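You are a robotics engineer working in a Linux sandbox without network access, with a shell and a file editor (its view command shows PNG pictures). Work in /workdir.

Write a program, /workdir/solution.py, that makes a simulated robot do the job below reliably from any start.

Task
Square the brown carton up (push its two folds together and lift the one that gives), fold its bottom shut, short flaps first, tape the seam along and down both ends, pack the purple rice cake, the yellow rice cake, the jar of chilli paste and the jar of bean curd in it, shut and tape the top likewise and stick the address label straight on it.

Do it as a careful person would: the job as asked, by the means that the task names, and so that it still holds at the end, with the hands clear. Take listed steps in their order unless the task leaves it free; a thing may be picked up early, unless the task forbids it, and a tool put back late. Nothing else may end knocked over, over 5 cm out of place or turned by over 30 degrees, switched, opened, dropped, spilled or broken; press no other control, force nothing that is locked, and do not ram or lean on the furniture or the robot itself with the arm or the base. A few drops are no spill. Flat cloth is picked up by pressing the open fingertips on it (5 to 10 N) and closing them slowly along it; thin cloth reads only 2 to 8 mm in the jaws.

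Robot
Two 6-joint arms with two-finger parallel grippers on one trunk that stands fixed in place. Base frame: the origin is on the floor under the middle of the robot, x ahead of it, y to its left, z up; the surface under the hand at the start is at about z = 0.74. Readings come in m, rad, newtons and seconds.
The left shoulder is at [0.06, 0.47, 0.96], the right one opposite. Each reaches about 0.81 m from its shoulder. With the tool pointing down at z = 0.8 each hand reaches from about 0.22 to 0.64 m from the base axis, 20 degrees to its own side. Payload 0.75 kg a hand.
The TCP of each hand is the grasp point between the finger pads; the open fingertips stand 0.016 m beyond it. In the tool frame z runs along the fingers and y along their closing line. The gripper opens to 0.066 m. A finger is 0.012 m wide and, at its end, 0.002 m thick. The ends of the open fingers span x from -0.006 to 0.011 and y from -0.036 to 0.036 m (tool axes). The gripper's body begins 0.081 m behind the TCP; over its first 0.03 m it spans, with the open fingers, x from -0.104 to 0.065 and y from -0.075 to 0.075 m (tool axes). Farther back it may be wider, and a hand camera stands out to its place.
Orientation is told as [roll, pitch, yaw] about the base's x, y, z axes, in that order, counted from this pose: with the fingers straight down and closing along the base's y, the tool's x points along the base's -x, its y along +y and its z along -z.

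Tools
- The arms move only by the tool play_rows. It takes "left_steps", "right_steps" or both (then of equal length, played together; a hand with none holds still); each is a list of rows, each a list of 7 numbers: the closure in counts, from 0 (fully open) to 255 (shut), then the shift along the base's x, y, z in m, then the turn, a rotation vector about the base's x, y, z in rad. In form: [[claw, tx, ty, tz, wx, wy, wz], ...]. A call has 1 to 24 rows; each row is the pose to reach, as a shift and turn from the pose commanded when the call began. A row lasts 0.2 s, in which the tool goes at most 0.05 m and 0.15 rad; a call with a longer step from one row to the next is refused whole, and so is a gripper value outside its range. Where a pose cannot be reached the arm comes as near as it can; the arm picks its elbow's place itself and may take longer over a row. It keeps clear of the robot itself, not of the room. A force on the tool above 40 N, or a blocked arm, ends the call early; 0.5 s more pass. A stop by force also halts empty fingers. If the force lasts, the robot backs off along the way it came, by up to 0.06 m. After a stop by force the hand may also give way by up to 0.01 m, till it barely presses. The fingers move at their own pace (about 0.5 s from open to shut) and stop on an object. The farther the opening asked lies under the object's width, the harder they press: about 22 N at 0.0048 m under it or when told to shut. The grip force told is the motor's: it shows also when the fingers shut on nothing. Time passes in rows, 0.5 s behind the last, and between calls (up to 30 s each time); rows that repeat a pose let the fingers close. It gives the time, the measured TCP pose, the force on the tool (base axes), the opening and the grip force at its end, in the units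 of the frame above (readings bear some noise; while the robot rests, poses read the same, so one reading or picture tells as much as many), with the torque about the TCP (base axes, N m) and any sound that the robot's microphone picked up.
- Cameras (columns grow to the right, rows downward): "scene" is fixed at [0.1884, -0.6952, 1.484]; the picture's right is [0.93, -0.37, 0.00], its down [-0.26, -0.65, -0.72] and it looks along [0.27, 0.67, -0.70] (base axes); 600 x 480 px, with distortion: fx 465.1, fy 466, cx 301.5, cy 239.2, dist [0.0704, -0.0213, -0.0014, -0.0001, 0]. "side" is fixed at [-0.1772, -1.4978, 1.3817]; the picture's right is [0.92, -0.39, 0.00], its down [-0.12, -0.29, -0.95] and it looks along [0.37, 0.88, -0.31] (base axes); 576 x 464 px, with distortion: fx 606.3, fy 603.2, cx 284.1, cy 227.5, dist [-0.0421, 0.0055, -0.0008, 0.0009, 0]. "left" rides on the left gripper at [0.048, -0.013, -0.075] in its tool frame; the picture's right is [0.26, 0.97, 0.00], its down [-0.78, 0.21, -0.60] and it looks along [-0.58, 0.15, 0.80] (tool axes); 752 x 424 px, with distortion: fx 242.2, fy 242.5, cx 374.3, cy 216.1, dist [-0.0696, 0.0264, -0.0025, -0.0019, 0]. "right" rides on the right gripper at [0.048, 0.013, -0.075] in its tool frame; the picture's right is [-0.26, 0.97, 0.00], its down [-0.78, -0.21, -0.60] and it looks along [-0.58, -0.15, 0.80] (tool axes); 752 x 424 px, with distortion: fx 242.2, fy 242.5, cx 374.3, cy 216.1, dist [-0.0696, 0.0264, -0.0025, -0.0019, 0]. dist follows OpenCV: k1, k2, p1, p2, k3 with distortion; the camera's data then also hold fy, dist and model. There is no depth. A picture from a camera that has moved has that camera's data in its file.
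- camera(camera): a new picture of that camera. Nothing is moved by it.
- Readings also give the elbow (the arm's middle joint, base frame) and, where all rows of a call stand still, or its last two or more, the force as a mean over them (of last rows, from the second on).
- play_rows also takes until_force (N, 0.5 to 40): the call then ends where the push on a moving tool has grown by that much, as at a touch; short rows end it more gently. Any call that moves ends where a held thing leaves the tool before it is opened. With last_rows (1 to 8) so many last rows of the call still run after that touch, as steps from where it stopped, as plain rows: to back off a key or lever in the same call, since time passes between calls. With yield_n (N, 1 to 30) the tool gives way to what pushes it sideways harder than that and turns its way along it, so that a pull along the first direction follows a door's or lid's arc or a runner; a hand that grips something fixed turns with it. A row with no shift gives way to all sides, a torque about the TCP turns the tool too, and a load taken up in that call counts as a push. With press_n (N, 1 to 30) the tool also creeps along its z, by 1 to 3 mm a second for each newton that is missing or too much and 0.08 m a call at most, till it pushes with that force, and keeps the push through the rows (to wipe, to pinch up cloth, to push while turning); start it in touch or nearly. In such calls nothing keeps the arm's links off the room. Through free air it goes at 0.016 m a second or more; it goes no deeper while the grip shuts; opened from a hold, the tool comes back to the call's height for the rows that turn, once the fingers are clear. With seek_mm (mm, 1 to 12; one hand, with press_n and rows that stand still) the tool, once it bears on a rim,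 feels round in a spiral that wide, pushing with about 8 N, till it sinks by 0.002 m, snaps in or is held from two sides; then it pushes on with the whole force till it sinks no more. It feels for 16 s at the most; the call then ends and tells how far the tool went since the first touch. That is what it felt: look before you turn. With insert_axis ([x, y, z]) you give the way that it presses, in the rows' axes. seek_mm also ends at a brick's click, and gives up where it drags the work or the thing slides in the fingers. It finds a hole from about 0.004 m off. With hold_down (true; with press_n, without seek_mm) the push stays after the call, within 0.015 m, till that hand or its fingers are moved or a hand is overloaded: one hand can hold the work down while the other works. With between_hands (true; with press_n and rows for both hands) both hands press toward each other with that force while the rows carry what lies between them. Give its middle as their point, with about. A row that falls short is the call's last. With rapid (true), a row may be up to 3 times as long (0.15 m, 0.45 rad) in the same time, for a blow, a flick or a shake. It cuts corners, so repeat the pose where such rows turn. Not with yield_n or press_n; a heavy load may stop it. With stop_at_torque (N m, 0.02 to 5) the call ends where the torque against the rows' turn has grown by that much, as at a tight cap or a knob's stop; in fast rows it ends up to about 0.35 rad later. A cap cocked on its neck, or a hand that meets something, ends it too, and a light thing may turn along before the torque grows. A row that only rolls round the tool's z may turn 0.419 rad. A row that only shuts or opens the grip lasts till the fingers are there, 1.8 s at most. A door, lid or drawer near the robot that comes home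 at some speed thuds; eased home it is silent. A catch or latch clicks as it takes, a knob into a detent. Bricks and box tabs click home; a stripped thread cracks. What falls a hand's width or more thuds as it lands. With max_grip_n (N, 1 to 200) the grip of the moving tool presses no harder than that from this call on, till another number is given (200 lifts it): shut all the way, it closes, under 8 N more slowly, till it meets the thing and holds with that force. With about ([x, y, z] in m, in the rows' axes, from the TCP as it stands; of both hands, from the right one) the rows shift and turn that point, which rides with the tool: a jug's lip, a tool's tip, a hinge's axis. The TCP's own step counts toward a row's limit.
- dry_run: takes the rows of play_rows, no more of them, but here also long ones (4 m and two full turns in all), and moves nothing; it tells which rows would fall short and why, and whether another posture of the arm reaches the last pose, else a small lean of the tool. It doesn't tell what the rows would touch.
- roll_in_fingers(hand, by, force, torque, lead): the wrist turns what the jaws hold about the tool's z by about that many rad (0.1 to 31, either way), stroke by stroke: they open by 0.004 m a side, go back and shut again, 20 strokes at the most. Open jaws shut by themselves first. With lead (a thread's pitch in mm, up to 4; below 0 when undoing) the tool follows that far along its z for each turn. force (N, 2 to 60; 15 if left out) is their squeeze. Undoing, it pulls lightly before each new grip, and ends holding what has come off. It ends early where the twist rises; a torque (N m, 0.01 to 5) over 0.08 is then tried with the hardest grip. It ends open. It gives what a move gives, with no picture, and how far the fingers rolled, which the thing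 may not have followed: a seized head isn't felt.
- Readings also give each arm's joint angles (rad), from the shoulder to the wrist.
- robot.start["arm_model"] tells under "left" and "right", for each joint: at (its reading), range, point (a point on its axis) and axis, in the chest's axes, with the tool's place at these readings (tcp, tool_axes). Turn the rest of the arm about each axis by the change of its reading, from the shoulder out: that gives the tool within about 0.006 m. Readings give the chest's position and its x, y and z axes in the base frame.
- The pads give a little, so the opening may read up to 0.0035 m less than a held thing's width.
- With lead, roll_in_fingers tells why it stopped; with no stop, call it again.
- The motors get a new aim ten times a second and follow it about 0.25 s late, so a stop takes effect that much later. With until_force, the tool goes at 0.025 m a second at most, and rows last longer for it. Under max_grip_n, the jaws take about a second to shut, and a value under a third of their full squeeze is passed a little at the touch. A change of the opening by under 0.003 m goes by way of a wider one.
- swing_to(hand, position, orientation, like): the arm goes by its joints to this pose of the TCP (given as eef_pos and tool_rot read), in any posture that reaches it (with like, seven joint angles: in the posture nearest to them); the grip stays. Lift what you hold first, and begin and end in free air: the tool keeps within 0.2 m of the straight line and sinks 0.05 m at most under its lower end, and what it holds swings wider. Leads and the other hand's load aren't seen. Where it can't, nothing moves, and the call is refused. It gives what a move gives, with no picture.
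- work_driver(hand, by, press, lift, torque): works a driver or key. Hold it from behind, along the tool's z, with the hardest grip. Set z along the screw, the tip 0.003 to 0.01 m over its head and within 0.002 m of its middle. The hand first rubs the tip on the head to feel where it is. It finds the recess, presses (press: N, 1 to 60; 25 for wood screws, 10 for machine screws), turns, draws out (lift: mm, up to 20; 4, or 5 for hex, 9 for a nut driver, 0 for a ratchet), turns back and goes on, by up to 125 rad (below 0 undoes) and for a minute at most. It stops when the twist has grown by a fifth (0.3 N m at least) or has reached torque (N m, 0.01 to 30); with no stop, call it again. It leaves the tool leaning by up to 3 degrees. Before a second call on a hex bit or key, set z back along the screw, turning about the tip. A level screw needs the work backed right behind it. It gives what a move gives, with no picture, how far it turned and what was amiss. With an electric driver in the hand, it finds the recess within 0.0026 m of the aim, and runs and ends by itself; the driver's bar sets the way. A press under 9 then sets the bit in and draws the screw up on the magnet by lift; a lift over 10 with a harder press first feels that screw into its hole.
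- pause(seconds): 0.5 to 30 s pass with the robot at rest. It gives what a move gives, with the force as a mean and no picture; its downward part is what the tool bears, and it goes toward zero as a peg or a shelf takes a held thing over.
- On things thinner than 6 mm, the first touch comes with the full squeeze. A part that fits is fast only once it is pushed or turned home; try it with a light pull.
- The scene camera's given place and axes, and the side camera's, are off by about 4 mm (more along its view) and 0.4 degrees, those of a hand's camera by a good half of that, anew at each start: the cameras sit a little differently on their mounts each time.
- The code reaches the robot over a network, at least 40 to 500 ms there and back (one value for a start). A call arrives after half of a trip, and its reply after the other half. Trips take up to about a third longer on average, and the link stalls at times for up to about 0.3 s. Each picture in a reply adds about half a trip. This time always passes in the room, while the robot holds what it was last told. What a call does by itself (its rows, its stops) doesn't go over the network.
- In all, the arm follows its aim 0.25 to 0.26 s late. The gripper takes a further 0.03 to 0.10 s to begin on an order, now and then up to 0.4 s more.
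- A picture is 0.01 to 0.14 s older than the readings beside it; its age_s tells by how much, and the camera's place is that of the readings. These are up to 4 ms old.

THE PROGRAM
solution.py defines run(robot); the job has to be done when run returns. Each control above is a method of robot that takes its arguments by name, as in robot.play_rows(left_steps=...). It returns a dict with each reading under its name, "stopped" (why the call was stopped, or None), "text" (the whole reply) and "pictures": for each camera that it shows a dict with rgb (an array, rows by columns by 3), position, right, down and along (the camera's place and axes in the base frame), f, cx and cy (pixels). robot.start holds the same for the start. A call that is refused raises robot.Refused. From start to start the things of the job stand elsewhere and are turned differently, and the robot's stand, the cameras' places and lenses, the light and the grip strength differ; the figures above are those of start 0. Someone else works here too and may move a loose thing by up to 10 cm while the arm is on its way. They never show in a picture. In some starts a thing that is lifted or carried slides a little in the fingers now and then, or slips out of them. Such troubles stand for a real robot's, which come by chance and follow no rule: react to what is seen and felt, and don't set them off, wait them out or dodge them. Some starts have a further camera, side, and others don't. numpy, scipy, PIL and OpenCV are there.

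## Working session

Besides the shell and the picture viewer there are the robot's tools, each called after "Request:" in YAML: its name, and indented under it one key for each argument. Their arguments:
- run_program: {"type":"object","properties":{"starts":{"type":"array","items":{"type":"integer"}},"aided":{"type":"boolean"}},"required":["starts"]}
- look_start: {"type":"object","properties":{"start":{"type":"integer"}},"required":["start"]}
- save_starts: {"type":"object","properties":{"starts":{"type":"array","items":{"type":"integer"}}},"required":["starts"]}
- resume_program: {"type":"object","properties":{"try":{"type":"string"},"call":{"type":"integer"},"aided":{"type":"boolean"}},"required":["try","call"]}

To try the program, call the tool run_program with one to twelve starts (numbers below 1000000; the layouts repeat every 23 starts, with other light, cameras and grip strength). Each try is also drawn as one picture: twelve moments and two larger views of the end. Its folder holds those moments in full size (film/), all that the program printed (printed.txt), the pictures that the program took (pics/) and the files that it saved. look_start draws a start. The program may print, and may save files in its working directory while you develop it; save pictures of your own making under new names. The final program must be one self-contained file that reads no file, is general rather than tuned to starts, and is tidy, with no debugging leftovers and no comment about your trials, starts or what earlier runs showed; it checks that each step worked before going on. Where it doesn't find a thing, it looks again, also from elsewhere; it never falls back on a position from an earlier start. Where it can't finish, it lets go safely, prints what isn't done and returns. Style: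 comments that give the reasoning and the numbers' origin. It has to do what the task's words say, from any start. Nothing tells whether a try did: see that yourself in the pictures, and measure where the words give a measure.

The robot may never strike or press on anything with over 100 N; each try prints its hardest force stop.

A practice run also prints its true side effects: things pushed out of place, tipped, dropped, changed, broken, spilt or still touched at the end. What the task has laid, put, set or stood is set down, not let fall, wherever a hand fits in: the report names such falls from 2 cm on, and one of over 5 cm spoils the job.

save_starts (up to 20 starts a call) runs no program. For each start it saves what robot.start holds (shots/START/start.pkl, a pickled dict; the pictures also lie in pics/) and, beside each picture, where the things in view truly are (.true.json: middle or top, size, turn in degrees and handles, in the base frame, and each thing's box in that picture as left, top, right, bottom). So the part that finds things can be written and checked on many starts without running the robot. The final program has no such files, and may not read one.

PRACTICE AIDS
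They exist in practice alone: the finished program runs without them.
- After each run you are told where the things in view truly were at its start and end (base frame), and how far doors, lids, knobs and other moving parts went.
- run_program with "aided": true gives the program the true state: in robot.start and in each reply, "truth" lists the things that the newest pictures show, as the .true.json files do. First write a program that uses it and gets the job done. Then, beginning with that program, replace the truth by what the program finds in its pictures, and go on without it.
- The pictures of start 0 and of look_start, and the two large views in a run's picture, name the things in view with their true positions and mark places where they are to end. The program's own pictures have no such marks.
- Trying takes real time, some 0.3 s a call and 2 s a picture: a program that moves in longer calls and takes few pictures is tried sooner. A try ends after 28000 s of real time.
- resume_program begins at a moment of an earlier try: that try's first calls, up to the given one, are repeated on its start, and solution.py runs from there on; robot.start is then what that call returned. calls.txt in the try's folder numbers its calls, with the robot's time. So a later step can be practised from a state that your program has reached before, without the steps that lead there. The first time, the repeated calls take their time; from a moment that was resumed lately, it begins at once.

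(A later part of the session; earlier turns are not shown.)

```bash
cd /workdir; ls; wc -l src/*; cat solution.py
```

```text
dev
old
pics
runs
shots
solution.py
src
start0
summ.py
      0 src/__pycache__
    243 src/core.py
    273 src/eyes.py
    212 src/fold.py
    172 src/goods.py
      5 src/header.txt
     44 src/job.py
     93 src/label.py
    147 src/motion.py
     52 src/pack.py
    204 src/room.py
    178 src/sight.py
    256 src/square.py
    265 src/tape.py
   2144 total
import sys; sys.path.insert(0,'/workdir/dev')
from watch import *
def run(robot):
    watch()
    run_stages(robot,STAGES,Worker)wc: src/__pycache__: Is a directory
```

```bash
cd /workdir; cat src/core.py; cat src/goods.py
```

```text
import copy
import itertools

import cv2
import numpy as np
from scipy.optimize import least_squares
from scipy.spatial import ConvexHull
from scipy.spatial.transform import Rotation

# ---------------------------------------------------------------- geometry

X, Y, Z = np.eye(3)
DOWN = np.diag([-1.0, 1.0, -1.0])       # the tool's axes at roll = pitch = yaw = 0


def vec(*values):
    return np.array(values, float)


def unit(v):
    return np.asarray(v, float) / np.linalg.norm(v)


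def cos_sin(degrees):
    return np.cos(np.radians(degrees)), np.sin(np.radians(degrees))


def rot(v):
    return cv2.Rodrigues(np.asarray(v, float))[0]


def turn(axis, degrees):
    return rot(unit(axis) * np.radians(degrees))


def rotvec(R):
    return Rotation.from_matrix(R).as_rotvec()


def slerp(R0, R1, t):
    return rot(rotvec(R1 @ R0.T) * t) @ R0


def heading(v):
    return np.degrees(np.arctan2(v[1], v[0]))


def wrap(degrees, period=360):
    return (degrees + period / 2) % period - period / 2


def frame(z, x):
    """Tool axes with the fingers along z and the tool's x as near to x as may be."""
    z = unit(z)
    x = unit(x - z * (x @ z))
    return np.column_stack([x, np.cross(z, x), z])


def lean(toward, degrees):
    """The direction that is tilted from straight down toward a level direction."""
    c, s = cos_sin(degrees)
    return toward * s - Z * c


class Failed(Exception):
    """A step did not work."""


class Slipped(Failed):
    """What a hand held has left it."""


# ---------------------------------------------------------------- the arms

# Link lengths and joint ranges as robot.start["arm_model"] gives them, without its idle third joint.
UPPER_ARM, FOREARM, HAND = vec(0.05955, 0, 0.3), 0.3, 0.1998
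JOINT_LOW = vec(-3.054, -1.815, 0.035, -3.054, -1.833, -3.054)
JOINT_HIGH = vec(3.054, 1.222, 3.107, 3.054, 2.199, 3.054)
# Each joint is a spring (N m/rad) with a dead band from friction (rad), and sags under the weight
# (N) of the hand, the forearm and the upper arm: fitted to the joint readings under known loads.
STIFFNESS = vec(78, 265, 227, 55, 95, 20)
DEAD_BAND = vec(0.0038, 0.0105, 0.0095, 0.0035, 0.0033, 0.005)
LINK_WEIGHTS = vec(2.2, 8.0, 13.0)
REACH = 0.592                          # from the shoulder to the wrist, with the elbow still bent
FINGERTIP = vec(0, 0, 0.016)            # tool frame
TOE, HEEL = FINGERTIP - X * 0.006, FINGERTIP + X * 0.006        # its two corners
FULL_OPENING = 0.066


class Way:
    """Where a hand is to be: the tool point `point` at `at`, pushing with the force `push`."""

    def __init__(self, at, R, point=(0, 0, 0), push=(0, 0, 0), gap=None):
        self.R, self.point, self.push, self.gap = R, vec(*point), vec(*push), gap
        self.p = at - R @ self.point

    @property
    def at(self):
        return self.p + self.R @ self.point

    def moved(self, by=0, push=None, gap=None):
        return Way(self.at + by, self.R, self.point, self.push if push is None else push, gap)

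    def toward(self, other, t):
        """The way point at the fraction t; the tool turns about the other's tool point."""
        start = self.p + self.R @ other.point
        return Way(start + (other.at - start) * t, slerp(self.R, other.R, t), other.point,
                   self.push + (other.push - self.push) * t, other.gap)


def listed(paths):
    """{arm: way point}, {arm: [way points]} or [{arm: way point}, ...] as {arm: [way points]}."""
    if isinstance(paths, list):
        return {arm: [ways[arm] for ways in paths] for arm in paths[0]}
    return {arm: [path] if isinstance(path, Way) else path for arm, path in paths.items()}


class Arm:
    """One arm's readings, its kinematics and what it must be told to stand at a way point."""

    def __init__(self, name, start):
        self.name = name
        self.side = 1.0 if name == "left" else -1.0
        self.shoulder = vec(0.06, 0.47 * self.side, 0.96)
        self.empty()
        self.bias = np.zeros(6)                 # what the spring model misses, learnt on the way
        self.read(start)
        self.gap = FULL_OPENING
        self.rebase()
        # At rest the arm already hangs below its command by the sag.
        self.command = self.fk(self.q + self.sag(self.q, self.goal))[:2]
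        self.slack, self.adrift = np.zeros(6), False

    def carry(self, thing, weight, centre, points):
        """Take note of a load: its weight, its centre and the points that span it, in the tool frame."""
        self.held, self.load, self.carried = thing, (weight, centre), np.column_stack([points, np.zeros(len(points))])

    def empty(self):
        self.carry(None, 0.0, np.zeros(3), np.zeros((0, 3)))

    def read(self, reply):
        self.p = vec(*reply[self.name + "_eef_pos"])
        self.R = Rotation.from_euler("xyz", reply[self.name + "_tool_rot"]).as_matrix() @ DOWN
        self.force = vec(*reply[self.name + "_wrist_force"])
        self.torque = vec(*reply[self.name + "_wrist_torque"])
        self.width = reply[self.name + "_grip_width"]
        joints = np.delete(reply[self.name + "_joint angles"], 2)
        self.q = self.nearest(self.p, self.R, joints, margin=-0.1)
        if self.q is None or np.abs(self.q - joints).max() > 0.05:
            self.q = joints

    def rebase(self):
        """After a stop the command lies near the measured pose; the next free move tells how near."""
        self.command, self.adrift = (self.p, self.R), True
        self.goal, self.q_goal = Way(self.p, self.R), self.q
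        self.slack = np.clip(-self.sag(self.q, self.goal), -DEAD_BAND, DEAD_BAND)

    def point(self, local):
        return self.p + self.R @ local

    def behind(self):
        """By how much the hand has stayed behind its way point."""
        return self.goal.at - self.point(self.goal.point)

    def fk(self, q):
        """TCP, tool axes, the joints' places and the joints' axes."""
        s = -self.side
        R0 = rot(Z * s * q[0])
        R1 = R0 @ rot(Y * q[1])
        R2 = R1 @ rot(Y * q[2])
        R3 = R2 @ rot(Z * s * q[3])
        R = R3 @ rot(Y * q[4]) @ rot(Z * s * q[5])
        elbow = self.shoulder + R1 @ UPPER_ARM
        wrist = elbow + R2[:, 2] * FOREARM
        places = np.array([self.shoulder, self.shoulder, elbow, wrist, wrist, wrist])
        axes = np.array([Z * s, R0[:, 1], R0[:, 1], R2[:, 2] * s, R3[:, 1], R[:, 2] * s])
        return wrist + R[:, 2] * HAND, R, places, axes

    def ik(self, p, R, margin=0.0):
        """The postures (elbow up, wrist bent either way) that reach the pose."""
        s = -self.side
        w = p - R[:, 2] * HAND - self.shoulder
        upper, offset = np.linalg.norm(UPPER_ARM), np.arctan2(UPPER_ARM[0], UPPER_ARM[2])
        c = (w @ w - upper ** 2 - FOREARM ** 2) / (2 * upper * FOREARM)
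        if abs(c) > 1:
            return []
        bend, swing = np.arccos(c), np.arctan2(w[1], w[0])
        q1 = np.arctan2(np.hypot(w[0], w[1]), w[2]) - offset - np.arctan2(
            FOREARM * np.sin(bend), upper + FOREARM * c)
        M = (rot(Z * swing) @ rot(Y * (q1 + bend + offset))).T @ R
        postures = [vec(s * swing, q1, bend + offset, s * np.arctan2(k * M[1, 2], k * M[0, 2]),
                        k * np.arccos(np.clip(M[2, 2], -1, 1)), s * np.arctan2(k * M[2, 1], -k * M[2, 0]))
                    for k in (1, -1)]
        # A change of the pose moves the shoulder's pitch about a third as much as the other joints.
        margin = margin * vec(1, 0.35, 1, 1, 1, 1)
        return [q for q in postures if np.all(q > JOINT_LOW + margin) and np.all(q < JOINT_HIGH - margin)]

    def nearest(self, p, R, like, margin=0.0):
        return min(self.ik(p, R, margin), key=lambda q: np.abs(q - like).sum(), default=None)

    def posture(self, way, margin=0.0):
        """The posture with the wrist bent forward, which leaves its joints the most room."""
        for q in self.ik(way.p, way.R, margin):
            if q[4] > 1.5 * margin:
                return q
        raise Failed("the %s hand cannot reach %s" % (self.name, np.round(way.p, 3)))

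    def eased(self, way):
        """The way point with the hand leant toward the shoulder, by up to 12 degrees, if the arm is too short."""
        to_wrist, to_shoulder = way.p - way.R[:, 2] * HAND - way.at, self.shoulder - way.at
        a, b = np.linalg.norm(to_wrist), np.linalg.norm(to_shoulder)
        now, needed = np.degrees(np.arccos(np.clip([to_wrist @ to_shoulder, (a * a + b * b - REACH ** 2) / 2], -a * b, a * b) / (a * b)))
        if now <= needed:
            return way
        return Way(way.at, turn(np.cross(to_wrist, to_shoulder), min(now - needed, 12)) @ way.R, way.point, way.push, way.gap)

    def sag(self, q, way):
        """How far the joints give under the arm's weight, the load and the push."""
        p, R, places, axes = self.fk(q)

        def torques(force, at):
            return np.einsum("ij,ij->i", np.cross(axes, at - places), force[None])

        hand, fore, upper = LINK_WEIGHTS
        moment = torques(Z * hand, p) + torques(way.push, p + R @ way.point)
        moment += torques(Z * self.load[0], p + R @ self.load[1])
        moment[:3] += torques(Z * (fore - hand), places[3])[:3]
        moment[:2] += torques(Z * (upper - fore), places[2])[:2]
        return moment / STIFFNESS

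    def plan(self, ways):
        """For each way point its posture, the friction's state and the pose to command."""
        q, slack, plan = self.q_goal, self.slack, []
        for way in map(self.eased, ways):
            new = self.nearest(way.p, way.R, q)
            # Near a straight wrist joints 4 and 6 may swing against each other; elsewhere a jump
            # means that a joint has run out of its range.
            if new is None or np.abs(new - q).max() > (0.7 if abs(q[4]) > 0.3 else 2.0):
                raise Failed("the %s hand cannot reach %s" % (self.name, np.round(way.p, 3)))
            slack = np.clip(slack + 4 * (new - q), -DEAD_BAND, DEAD_BAND)
            q = new
            plan.append((way, q, slack, self.fk(q + slack + self.bias + self.sag(q, way))[:2]))
        return plan
from eyes import *

# ---------------------------------------------------------------- where the work is done


def beside_the_folds(w, flat, height=0.0):
    """Fingertips that stand ready to squeeze the flat carton from both sides."""
    return {arm: Way(flat.at(-arm.side * (FLAT[0] / 2 + 0.012), 0, height), frame(lean(inward, tilt), -inward), TOE, gap=0.03)
            for arm, tilt in zip(w.arms, (6, 15)) for inward in [flat.u * arm.side]}


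class Plan:
    """The carton's places during the job.

    They lie where both arms reach with bent wrists, and as far to the right as the feeder demands.
    For taping the seam runs at a slant, so that the gun passes the arms' plate at its near end."""

    def __init__(self, w):
        feeder, neighbours = feeder_shape(w.feeder.place), Room()
        fixed = [part for thing in (w.feeder, w.gun, w.leaflet) if thing.place for part in thing.shape(thing.place)]
        neighbours.put("fixed", fixed)
        self.gun = None

        def first_clear(places, margin):
            gaps = [min(separation([place.box((LENGTH, WIDTH, UPSIDE_DOWN))], feeder), margin) for place in places]
            return places[int(np.argmax(gaps))]

        def flat_fits(place):
            """Both hands have to get in beside the folds; apart from that, the usual place is best."""
            gaps = [neighbours.room_for(arm, [arm.eased(way)]) for arm, way in beside_the_folds(w, place).items()]
            unusual = np.linalg.norm((place.values - (0.445, -0.13, -90)) * (2, 1, 0.006))
            return min(*gaps, separation(flat_shape(place), fixed) - 0.005, 0.02) - 0.05 * unusual

        shifts = np.arange(0, 0.071, 0.005)
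        self.flat = max(itertools.starmap(Place, itertools.product((0.42, 0.432, 0.445), np.arange(-0.22, -0.07, 0.0075), (-100, -95, -90, -85))),
                        key=flat_fits)
        self.squared = first_clear([Place(0.43, -0.12 - shift, -90) for shift in shifts], 0.135)
        self.standing = first_clear([Place(0.39, -0.08 - shift, -90) for shift in shifts], 0.06)
        self.taping = first_clear([Place(0.382 - shift / 5, -0.07 - shift, -31 - 50 * shift) for shift in shifts], 0.05)
        self.packing = first_clear([Place(0.4 - shift / 5, -0.025 - shift, -32 - 100 * shift) for shift in shifts], 0.035)

    def kept_free(self, flat):
        """The space that the carton and the left hand beside it need, the flat carton's way included."""
        return [np.vstack(flat_shape(flat) + flat_shape(self.flat)), self.flat.box((0.08, 0.09, 0.1), u=-FLAT[0] / 2),
                self.squared.box((0.24, 0.12, 0.1), u=-LENGTH / 2), self.standing.box((LENGTH + 0.04, WIDTH + 0.04, 0.1)),
                *(place.box((LENGTH + 0.04, WIDTH + 0.05, 0.1)) for place in (self.taping, self.packing))]


# ---------------------------------------------------------------- the goods

def is_jar(thing):
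    return thing.shape is jar_shape


class Grasp:
    """The left hand's fingers astride one of the goods, leaning by `pitch` toward the heading `yaw`."""

    def __init__(self, thing, place, yaw, pitch):
        self.yaw, self.pitch = yaw, pitch
        toward = turn(Z, yaw) @ X
        # A cake is held beyond its middle, so that the hand stays clear of the carton's near end.
        at = place.at(z=0.04) if is_jar(thing) else place.at(z=0.021) + toward * 0.012
        self.way = Way(at, frame(lean(toward, pitch), -toward), gap=FULL_OPENING)

    def back(self, distance):
        return self.way.moved(-self.way.R[:, 2] * distance, gap=FULL_OPENING)


def packing_pitch(thing):
    """The lean that lets the hand's body pass over the carton's flaps while the thing stands level in it."""
    return 30 if is_jar(thing) else 15


def best_grasp(w, room, thing, place, pitches):
    """The grasp with the most room round the hand, and that room."""
    outward = heading(place.centre - w.left.shoulder)
    best = (-np.inf, None, -1.0)
    for pitch in pitches:
        for yaw in outward + np.arange(-120, 121, 15) if is_jar(thing) else (place.yaw, place.yaw + 180):
            grasp = Grasp(thing, place, yaw, pitch)
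            ways = [grasp.back(distance) for distance in (0, 0.03, 0.07)] + [grasp.way.moved(Z * 0.05)]
            clear = room.room_for(w.left, ways, [thing.name])
            score = min(clear, 0.015) - 1e-5 * abs(wrap(yaw - outward)) - 1e-4 * abs(pitch - pitches[0])
            best = max(best, (score, grasp, clear), key=lambda entry: entry[0])
    return best[1:]


def room_when_packed(w, thing, place):
    """The room round the hand that takes the thing from this place when the carton stands open."""
    room = w.room.plus("carton", carton_shape(w.plan.packing, UPRIGHT, (0, 0), (-30, -30)))
    for gone in (w.flat, *w.goods[:w.goods.index(thing)]):
        room.drop(gone.name)
    return best_grasp(w, room, thing, place, (packing_pitch(thing),))[1]


def pick(w, thing, pitches):
    """Take one of the goods, after a last look from just in front of it. Returns the grasp."""
    left = w.left
    for _ in range(5):
        planned = thing.place
        grasp, clear = best_grasp(w, w.room, thing, planned, pitches)
        if clear < -0.004:
            w.find_again(thing, left)
            continue
        w.travel({left: grasp.back(0.07)})
        if not w.find(thing, [w.view("left", left)], 0.05, left):
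            w.find_again(thing, left)
            continue
        if not thing.place.near(planned, 0.025, 180 if is_jar(thing) else 15):
            continue
        turned = 0 if is_jar(thing) else wrap(thing.place.yaw - planned.yaw, 180)
        grasp = Grasp(thing, thing.place, grasp.yaw + turned, grasp.pitch)
        w.go({left: grasp.back(0.05)}, within=0.002)
        if w.move({left: grasp.way}, step=0.015) and left.behind() @ grasp.way.R[:, 2] < 0.01:
            w.grip(left, 0.0)
            if 0.042 < left.width < 0.058:
                points = (thing.shape(thing.place)[0][::3] - grasp.way.p) @ grasp.way.R
                left.carry(thing, 2.2, points.mean(axis=0), points)
                w.room.drop(thing.name)
                w.go({left: grasp.way.moved(Z * 0.05)}, step=0.02)
                return grasp
            w.grip(left, FULL_OPENING)
        w.go({left: grasp.back(0.07)})
    raise Failed("the %s could not be gripped" % thing.name)


def free_spot(w, thing, pitch):
    """A place on the table, out of the way, from which the thing can be packed later; and the grasp there."""
    busy = w.plan.kept_free(w.flat.place or w.plan.flat)
    others = [part for other in (*w.goods, w.feeder) if other is not thing and other.place for part in other.shape(other.place)]
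    crowd = Room().plus("others", others).plus("work", busy)
    spots = []
    for x, y, yaw in itertools.product(np.arange(0.3, 0.65, 0.02), np.arange(0.14, 0.62, 0.02), (0,) if is_jar(thing) else range(-90, 90, 30)):
        place = Place(x, y, yaw)
        points = thing.shape(place)[0]
        if w.on_table(points) > 0.03:
            spots.append((min(crowd.distance(points).min(), 0.045) - 0.03 * np.hypot(x - 0.42, y - 0.3), place))
    for _, place in sorted(spots, key=lambda spot: -spot[0])[:300]:
        grasp, clear = best_grasp(w, w.room, thing, place, (pitch,))
        if clear > 0.012 and room_when_packed(w, thing, place) > 0.018:
            return place, grasp
    raise Failed("there is no room to set the %s down" % thing.name)


def set_aside(w, thing, pitch):
    """Set what the left hand holds down on a free spot."""
    left = w.left
    place, grasp = free_spot(w, thing, pitch)
    w.travel({left: grasp.way.moved(Z * 0.05)}, pace=0.7)
    w.move({left: grasp.way.moved(-Z * 0.001)}, step=0.012)
    left.empty()
    w.grip(left, FULL_OPENING)
    w.note(thing, place)
    w.go({left: grasp.back(0.07)})


def move_aside(w, thing):
    first = packing_pitch(thing)
    set_aside(w, thing, pick(w, thing, (first, 15, 0, -15, -30, 40, 50)).pitch)


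def clear_the_place(w):
    """Goods that would be in the carton's way, or out of reach beside it, go further left; the freest first."""
    w.plan = w.plan or Plan(w)
    busy = w.plan.kept_free(w.flat.place)
    for _ in range(2 * len(w.goods)):
        in_the_way = [thing for thing in w.goods if separation(thing.shape(thing.place), busy) < 0.008
                      or room_when_packed(w, thing, thing.place) < 0.008]
        if not in_the_way:
            return
        move_aside(w, max(in_the_way, key=lambda thing: best_grasp(w, w.room, thing, thing.place, (15, -15))[1]))
    raise Failed("the goods could not be cleared away")
```

```bash
cd /workdir; cat src/square.py; cat src/job.py; cat dev/dryall.sh
```

```text
from goods import *

# ---------------------------------------------------------------- squaring the carton up


def see_flat(w):
    if not w.find(w.flat, w.stand_back(w.flat.place.centre * vec(0, 1, 1) + X * max(w.flat.place.centre[0], 0.36)), 0.2):
        raise Failed("the flat carton is not to be seen")


def slide_flat(w):
    """Slide the flat carton to its place under both hands' fingertips, which grip better than the table."""
    goal, gun = w.plan.flat, gun_shape(w.gun.place)

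    def room_for_hands(place):
        return min(w.room.room_for(arm, [arm.eased(way)], [w.flat.name]) for arm, way in beside_the_folds(w, place).items())

    for _ in range(4):
        start = w.flat.place
        if start.near(goal, 0.012, 4) and room_for_hands(start) > min(room_for_hands(goal) - 0.005, 0.006):
            return
        v = np.clip(0.43 - (start.centre[0] + goal.centre[0]) / 2, -0.09, 0.09)

        def fingers(place, height=0.0, force=0.0):
            return {arm: Way(place.at(-apart * arm.side, v, 0.011 + height), frame(lean(unit(place.v + place.u * arm.side), 20), -place.v),
                             FINGERTIP, -Z * force, 0.03) for arm in w.arms}

        for apart in (0.165, 0.14, 0.115):
            if all(w.room.room_for(arm, [arm.eased(way)], [w.flat.name]) > 0.012 for arm, way in fingers(start).items()):
                break
        # Sideways first or last, whichever keeps farther from the gun.
        corner = max((start.toward(goal, 0.5), Place(start.centre[0], *goal.values[1:]), Place(*start.values[:1], goal.centre[1], start.yaw)),
                     key=lambda place: min(separation(flat_shape(place.toward(end, t)), gun) for end in (start, goal) for t in (0, 0.5, 0.9)))
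        w.travel(fingers(start, 0.06))
        w.go(fingers(start, 0.01))
        sunk = w.bear(fingers(start, 0.004, 6), 0.02)
        w.move([{arm: way.moved(-Z * (sunk[arm] + 0.002)) for arm, way in fingers(place, 0.004, 6).items()} for place in (corner, goal)],
               step=0.012, swing=0.03)
        w.go({arm: Way(arm.point(FINGERTIP) + Z * 0.05, arm.goal.R, FINGERTIP) for arm in w.arms})
        w.note(w.flat, goal)
        see_flat(w)
    if not w.flat.place.near(goal, 0.015, 5):
        raise Failed("the flat carton would not slide to its place")


def at_the_foot(w, heel, angle, force=0.0):
    """The left fingertips as a stop for the left wall's foot; the hand leans away as the wall rises."""
    u, tilt = w.tube[0].u, np.interp(angle, [36, 80], [6, 50])
    return Way(heel + u * 0.012 * (1 - cos_sin(tilt)[0]), frame(lean(u, tilt), -u), HEEL, u * force, 0.03)


def part_the_layers(w, rise):
    """Squeeze the two folds and lift the right one, which gives.

    The layers part only if a fingertip's corner bears on the crease itself, `rise` above the table."""
    left, right = w.arms
    for _ in range(3):
        planned = w.flat.place
        w.travel(beside_the_folds(w, planned, 0.1))
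        if w.find(w.flat, w.look(*w.arms), 0.2) and w.flat.place.near(planned, 0.015, 4):
            break
        slide_flat(w)
    flat = w.flat.place
    u, ready = flat.u, beside_the_folds(w, flat)
    axes = {arm: way.R for arm, way in ready.items()}
    w.go(beside_the_folds(w, flat, 0.01), within=0.003)
    w.bear({arm: way.moved(push=-Z * 9) for arm, way in ready.items()}, 0.014)
    near, far = left.point(TOE) + u * 0.013, right.point(TOE) - u * 0.013 + Z * rise
    w.move({left: Way(near, axes[left], TOE, -Z * 4), right: Way(far, axes[right], TOE)}, step=0.005)
    w.go({right: right.goal}, within=0.0012)

    def squeeze(force, lift):
        return {left: Way(near, axes[left], TOE, u * force - Z * 4),
                right: Way(far + Z * lift - u * lift ** 2 / 0.45, axes[right], TOE, -u * force)}

    # The hands follow their push until the folds stop them.
    for _ in range(5):
        w.move(squeeze(7, 0), step=0.004, hold=1)
        closed = (left.point(TOE) - near) @ u, (right.point(TOE) - far) @ u
        near, far = near + u * closed[0], far + u * closed[1]
        span = np.linalg.norm(right.point(TOE) - left.point(TOE))
        if closed[0] - closed[1] < 0.004 and span < FLAT[0] + 0.01 or span < FLAT[0] - 0.03:
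            break
    for force, lift in ((9, 0.02), (14, 0.035), (19, 0.045), (14, 0.06)):
        w.move(squeeze(force, lift), step=0.01)
    # With the fold 0.06 m up, a carton that has opened is 0.008 m shorter than one that only tilts.
    if not 0.005 < span - np.linalg.norm(right.point(TOE) - left.point(TOE)) < 0.02:
        w.move([squeeze(7, 0.02), squeeze(0, 0)], step=0.01)
        raise Failed("the carton's layers did not part")
    w.tube = Place(*(far - u * (WIDTH + LENGTH / 2))[:2], flat.yaw), 22


def fold_at(place, angle):
    """The upper right fold of the carton on its side."""
    c, s = cos_sin(angle)
    return place.at(LENGTH / 2 + WIDTH * c, 0, WIDTH * s + BOARD)


def in_the_crease(place, angle, force=0.0):
    """The corners of the right fingertips in the groove of the upper right fold."""
    c, s = cos_sin(angle)
    u = place.u
    return Way(fold_at(place, angle) - Z * 0.002, frame(lean(-u, 15), u), TOE, ((Z * c - u * s) * 0.5 - (u * c + Z * s)) * force, 0.03)


def astride_the_fold(place, angle, force=0.0, down=0.0, above=0.007):
    """The open right hand with one finger behind the right wall, to push it, and the other over the top."""
    u, tilt = place.u, np.interp(angle, [90, 135], [25, 3])
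    inside = np.interp(angle, [65, 90], [0.073, 0.06])
    return Way(fold_at(place, angle) - u * inside + Z * above, frame(lean(-u, tilt), -place.v), vec(0, FULL_OPENING / 2, 0.016),
               (Z * cos_sin(angle)[0] * 0.5 - u) * force - Z * down, FULL_OPENING)


def take_hold(w):
    """Put the hands to a carton that stands part of the way open."""
    (place, angle), (left, right) = w.tube, w.arms

    def beside(out, up):
        return {left: at_the_foot(w, place.at(-LENGTH / 2 - 0.01 - out, 0, up), angle),
                right: astride_the_fold(place, angle).moved(place.u * out + Z * up)}

    w.travel(beside(0.02, 0.07))
    w.go(beside(0.018, 0.008), within=0.003)
    w.bear({left: beside(0.015, 0)[left].moved(push=-Z * 9)}, 0.025)
    w.move({left: left.goal.moved(place.u * 0.015, push=-Z * 3), right: astride_the_fold(place, angle, 2)}, step=0.005)


def raise_the_walls(w, right_hand, last):
    """Swing the right fold up about the crease below it, while the left fingers keep the carton from leaving.

    They also push the carton along, so that the left hand has room to lean back."""
    (start, first), (left, right) = w.tube, w.arms
    u = start.u
    heel = left.point(HEEL) + Z * 0.0025 - at_the_foot(w, np.zeros(3), first).at
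    slide = max((w.plan.squared.centre - start.centre) @ u, 0.005)
    for count, angle in enumerate(np.linspace(min(first + 6, last), last, 8)):
        slid = slide * min(count / 3, 1)
        w.tube = start.moved(u=slid), angle
        if not w.move({left: at_the_foot(w, heel + u * slid, angle, 4), right: right_hand(*w.tube, np.interp(angle, [28, 45], [5, 3]))}, step=0.01):
            raise Failed("the carton jammed as it was raised")


def leave_the_foot(w):
    u, clear = w.tube[0].u, w.left.goal.moved(push=Z * 0)
    w.go({w.left: [clear.moved(Z * 0.015 - u * 0.01), clear.moved(Z * 0.08 - u * 0.05),
                   Way(clear.at + Z * 0.17 - u * 0.19, frame(lean(u, 40), -u), HEEL)]})


def open_up(w):
    """Raise the walls once and let them back: they stay far enough open for a better hold."""
    raise_the_walls(w, in_the_crease, 80)
    w.robot.pause(seconds=2)
    place = w.tube[0]
    w.move({w.right: [in_the_crease(place, angle, 1) for angle in (70, 60, 50, 40, 32)]}, step=0.015)
    w.go({w.right: w.right.goal.moved(place.u * 0.025 + Z * 0.04, push=Z * 0)})
    leave_the_foot(w)
    w.tube = place, 32


def overbend(w):
    """Push the walls on to where their creases stop, at 135 degrees: held there, they spring back to square.

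    The right hand presses on the top, so that friction holds the carton when the left hand has to leave."""
    right = w.right
    raise_the_walls(w, astride_the_fold, 90)
    place = w.tube[0].moved(u=-right.behind() @ w.tube[0].u)

    def on_the_top(angle, down=0.0, drive=0.0):
        return astride_the_fold(place, angle, drive, down, height)

    height = 0.0
    height = -w.bear({right: on_the_top(92, 10, 1.5)}, 0.03)[right] - 0.002
    w.move({right: on_the_top(93, 13, 2)})
    leave_the_foot(w)
    w.move({right: [on_the_top(*stage) for stage in ((100, 13, 1.5), (110, 11, 1), (120, 9, 1), (128, 7, 1), (133, 7, 0.5))]}, step=0.01)
    w.bear({right: on_the_top(134, 8)}, 0.03)
    w.robot.pause(seconds=8)
    place = place.moved(u=-right.behind() @ place.u)
    w.move({right: [on_the_top(angle, 4) for angle in (125, 115, 105, 95, 89)]}, step=0.01)
    w.go({right: on_the_top(89).moved(Z * 0.045 + place.u * 0.015)})
    w.tube = place, 90


def see_tube(w, views=None):
    """Measure the place and the walls' angle of the carton on its side."""
    place, angle = w.tube
    w.room.put("carton", tube_shape(place, angle))
    views = views or w.stand_back(place.at(z=0.1))
    fit = w.fit_carton(views, lambda x, y, yaw, angle: tube_shape(Place(x, y, yaw), angle),
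                       [(*place.values, guess) for guess in (angle, 55, 20)], (0.02, 0.02, 5, 10))
    w.tube = Place(*fit.values[:3]), fit.values[3]
    return w.tube


def square_up(w):
    rises = itertools.cycle((0.0035, 0.002, 0.005, 0.003))
    for _ in range(7):
        if w.tube and see_tube(w)[1] > 78:
            return
        if w.tube and w.tube[1] > 10:
            take_hold(w)
            overbend(w)
            continue
        if w.tube:
            w.note(w.flat, w.tube[0].moved(u=WIDTH / 2))
            w.room.drop("carton")
            w.tube = None
        slide_flat(w)
        try:
            part_the_layers(w, next(rises))
        except Failed:
            w.withdraw()
            see_flat(w)
            continue
        w.note(w.flat, None)
        open_up(w)
    raise Failed("the carton does not stay square")


def stand_on_its_top(w):
    """Lift the carton by both short bottom flaps; it swings down and is set on its top flaps."""
    end = w.plan.standing

    def pinch(place, v, height, turned=0.0, gap=None, back=0.0):
        """The left wrist can follow less than half of the carton's turn."""
        return {arm: Way(place.at(-arm.side * LENGTH / 2, v, height) - R[:, 2] * back, R, gap=gap)
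                for arm, part in zip(w.arms, (0.44, 1)) for R in [turn(place.u, -turned * part) @ frame(lean(place.v, 48), -place.v)]}

    for _ in range(3):
        place, angle = w.tube
        start = place.moved(u=0.1 / np.tan(np.radians(angle)))
        # The hands' cameras stand out 0.095 m behind the pinch and have to stay in front of the arms' plate;
        # so the fingers also come in high.
        grip = np.clip(SLAB[:, 0].max() + 0.105 - start.centre[0] + abs(start.u[0]) * LENGTH / 2, -0.119, -0.09)
        w.travel(pinch(start, -0.14, 0.2, 0, 0.05, 0.04))
        w.go([pinch(start, -0.119, 0.126, back=0.045), pinch(start, grip, 0.126), pinch(start, grip, 0.095)], within=0.002)
        # The right hand turns the carton; the left grip is so light that its flap turns between the pads.
        w.move(pinch(start, grip, 0.095, gap=0.0), hold=5, max_grip_n=2)
        w.grip(w.right, 0.0, max_grip_n=15)
        # The turn keeps just behind what the rise allows, so the far end skims the table.
        w.move([pinch(start.toward(end, t), grip * (1 - t), height - t * (grip + 0.119), turned) for t, height, turned in
                ((0.1, 0.15, 10), (0.3, 0.22, 28), (0.6, 0.27, 52), (0.85, 0.29, 70), (1, 0.29, 84))], step=0.02)
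        w.grip(w.right, 0.0, max_grip_n=2)
        standing = HEIGHT / 2 + FLAP + 0.0055 - grip
        w.move(pinch(end, 0, standing, 84), step=0.01)
        w.move(pinch(end, 0, standing, 84, 0.03), hold=2, max_grip_n=200)
        w.go(pinch(end, 0, standing, 70, back=0.169 + grip))
        w.carton = Carton(end, UPSIDE_DOWN)
        w.expect()
        views = w.stand_back(w.carton.at())
        try:
            w.see_carton(views)
            return
        except Failed:
            see_tube(w, views)
    raise Failed("the carton could not be stood on its top")
from label import *

# ---------------------------------------------------------------- the job

STEPS = [("finding the things", Worker.survey), ("clearing the place", clear_the_place),
         ("squaring the carton up", square_up), ("standing it on its top", stand_on_its_top),
         ("folding the bottom", fold_bottom), ("taping the bottom", tape_shut), ("turning it over", turn_over),
         ("packing", pack), ("folding the top", fold_top), ("taping the top", tape_shut), ("sticking the label on", stick_label)]
TRIES = 4


def let_go(w):
    """Draw both hands back and set down what they hold."""
    w.withdraw()
    for _ in range(2):
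        try:
            if w.left.held:
                set_aside(w, w.left.held, packing_pitch(w.left.held))
            if w.right.held:
                put_gun_back(w)
            return
        except (Failed, w.robot.Refused):
            w.withdraw()


def attempt(w, name, step):
    """Each step begins with a look at how things are, so after a trouble it is simply begun anew."""
    for _ in range(TRIES):
        try:
            step(w)
            return True
        except (Failed, w.robot.Refused) as trouble:
            print("Trouble with %s: %s." % (name, trouble))
            let_go(w)
    return False


def run(robot):
    w = Worker(robot)
    for number, (name, step) in enumerate(STEPS):
        if not attempt(w, name, step):
            print("Not done: %s." % ", ".join(name for name, _ in STEPS[number:]))
            return
    print("The carton is packed, taped and labelled.")
#!/bin/bash
cd /workdir; (python3 dev/dry.py 0 1 2 3 4 5 6 7 8 9 10 > /tmp/d1.txt 2>&1 &  python3 dev/dry.py 11 12 13 14 15 16 17 18 19 20 21 22 > /tmp/d2.txt 2>&1; wait); cat /tmp/d1.txt /tmp/d2.txt | cut -c1-${1:-420}
```

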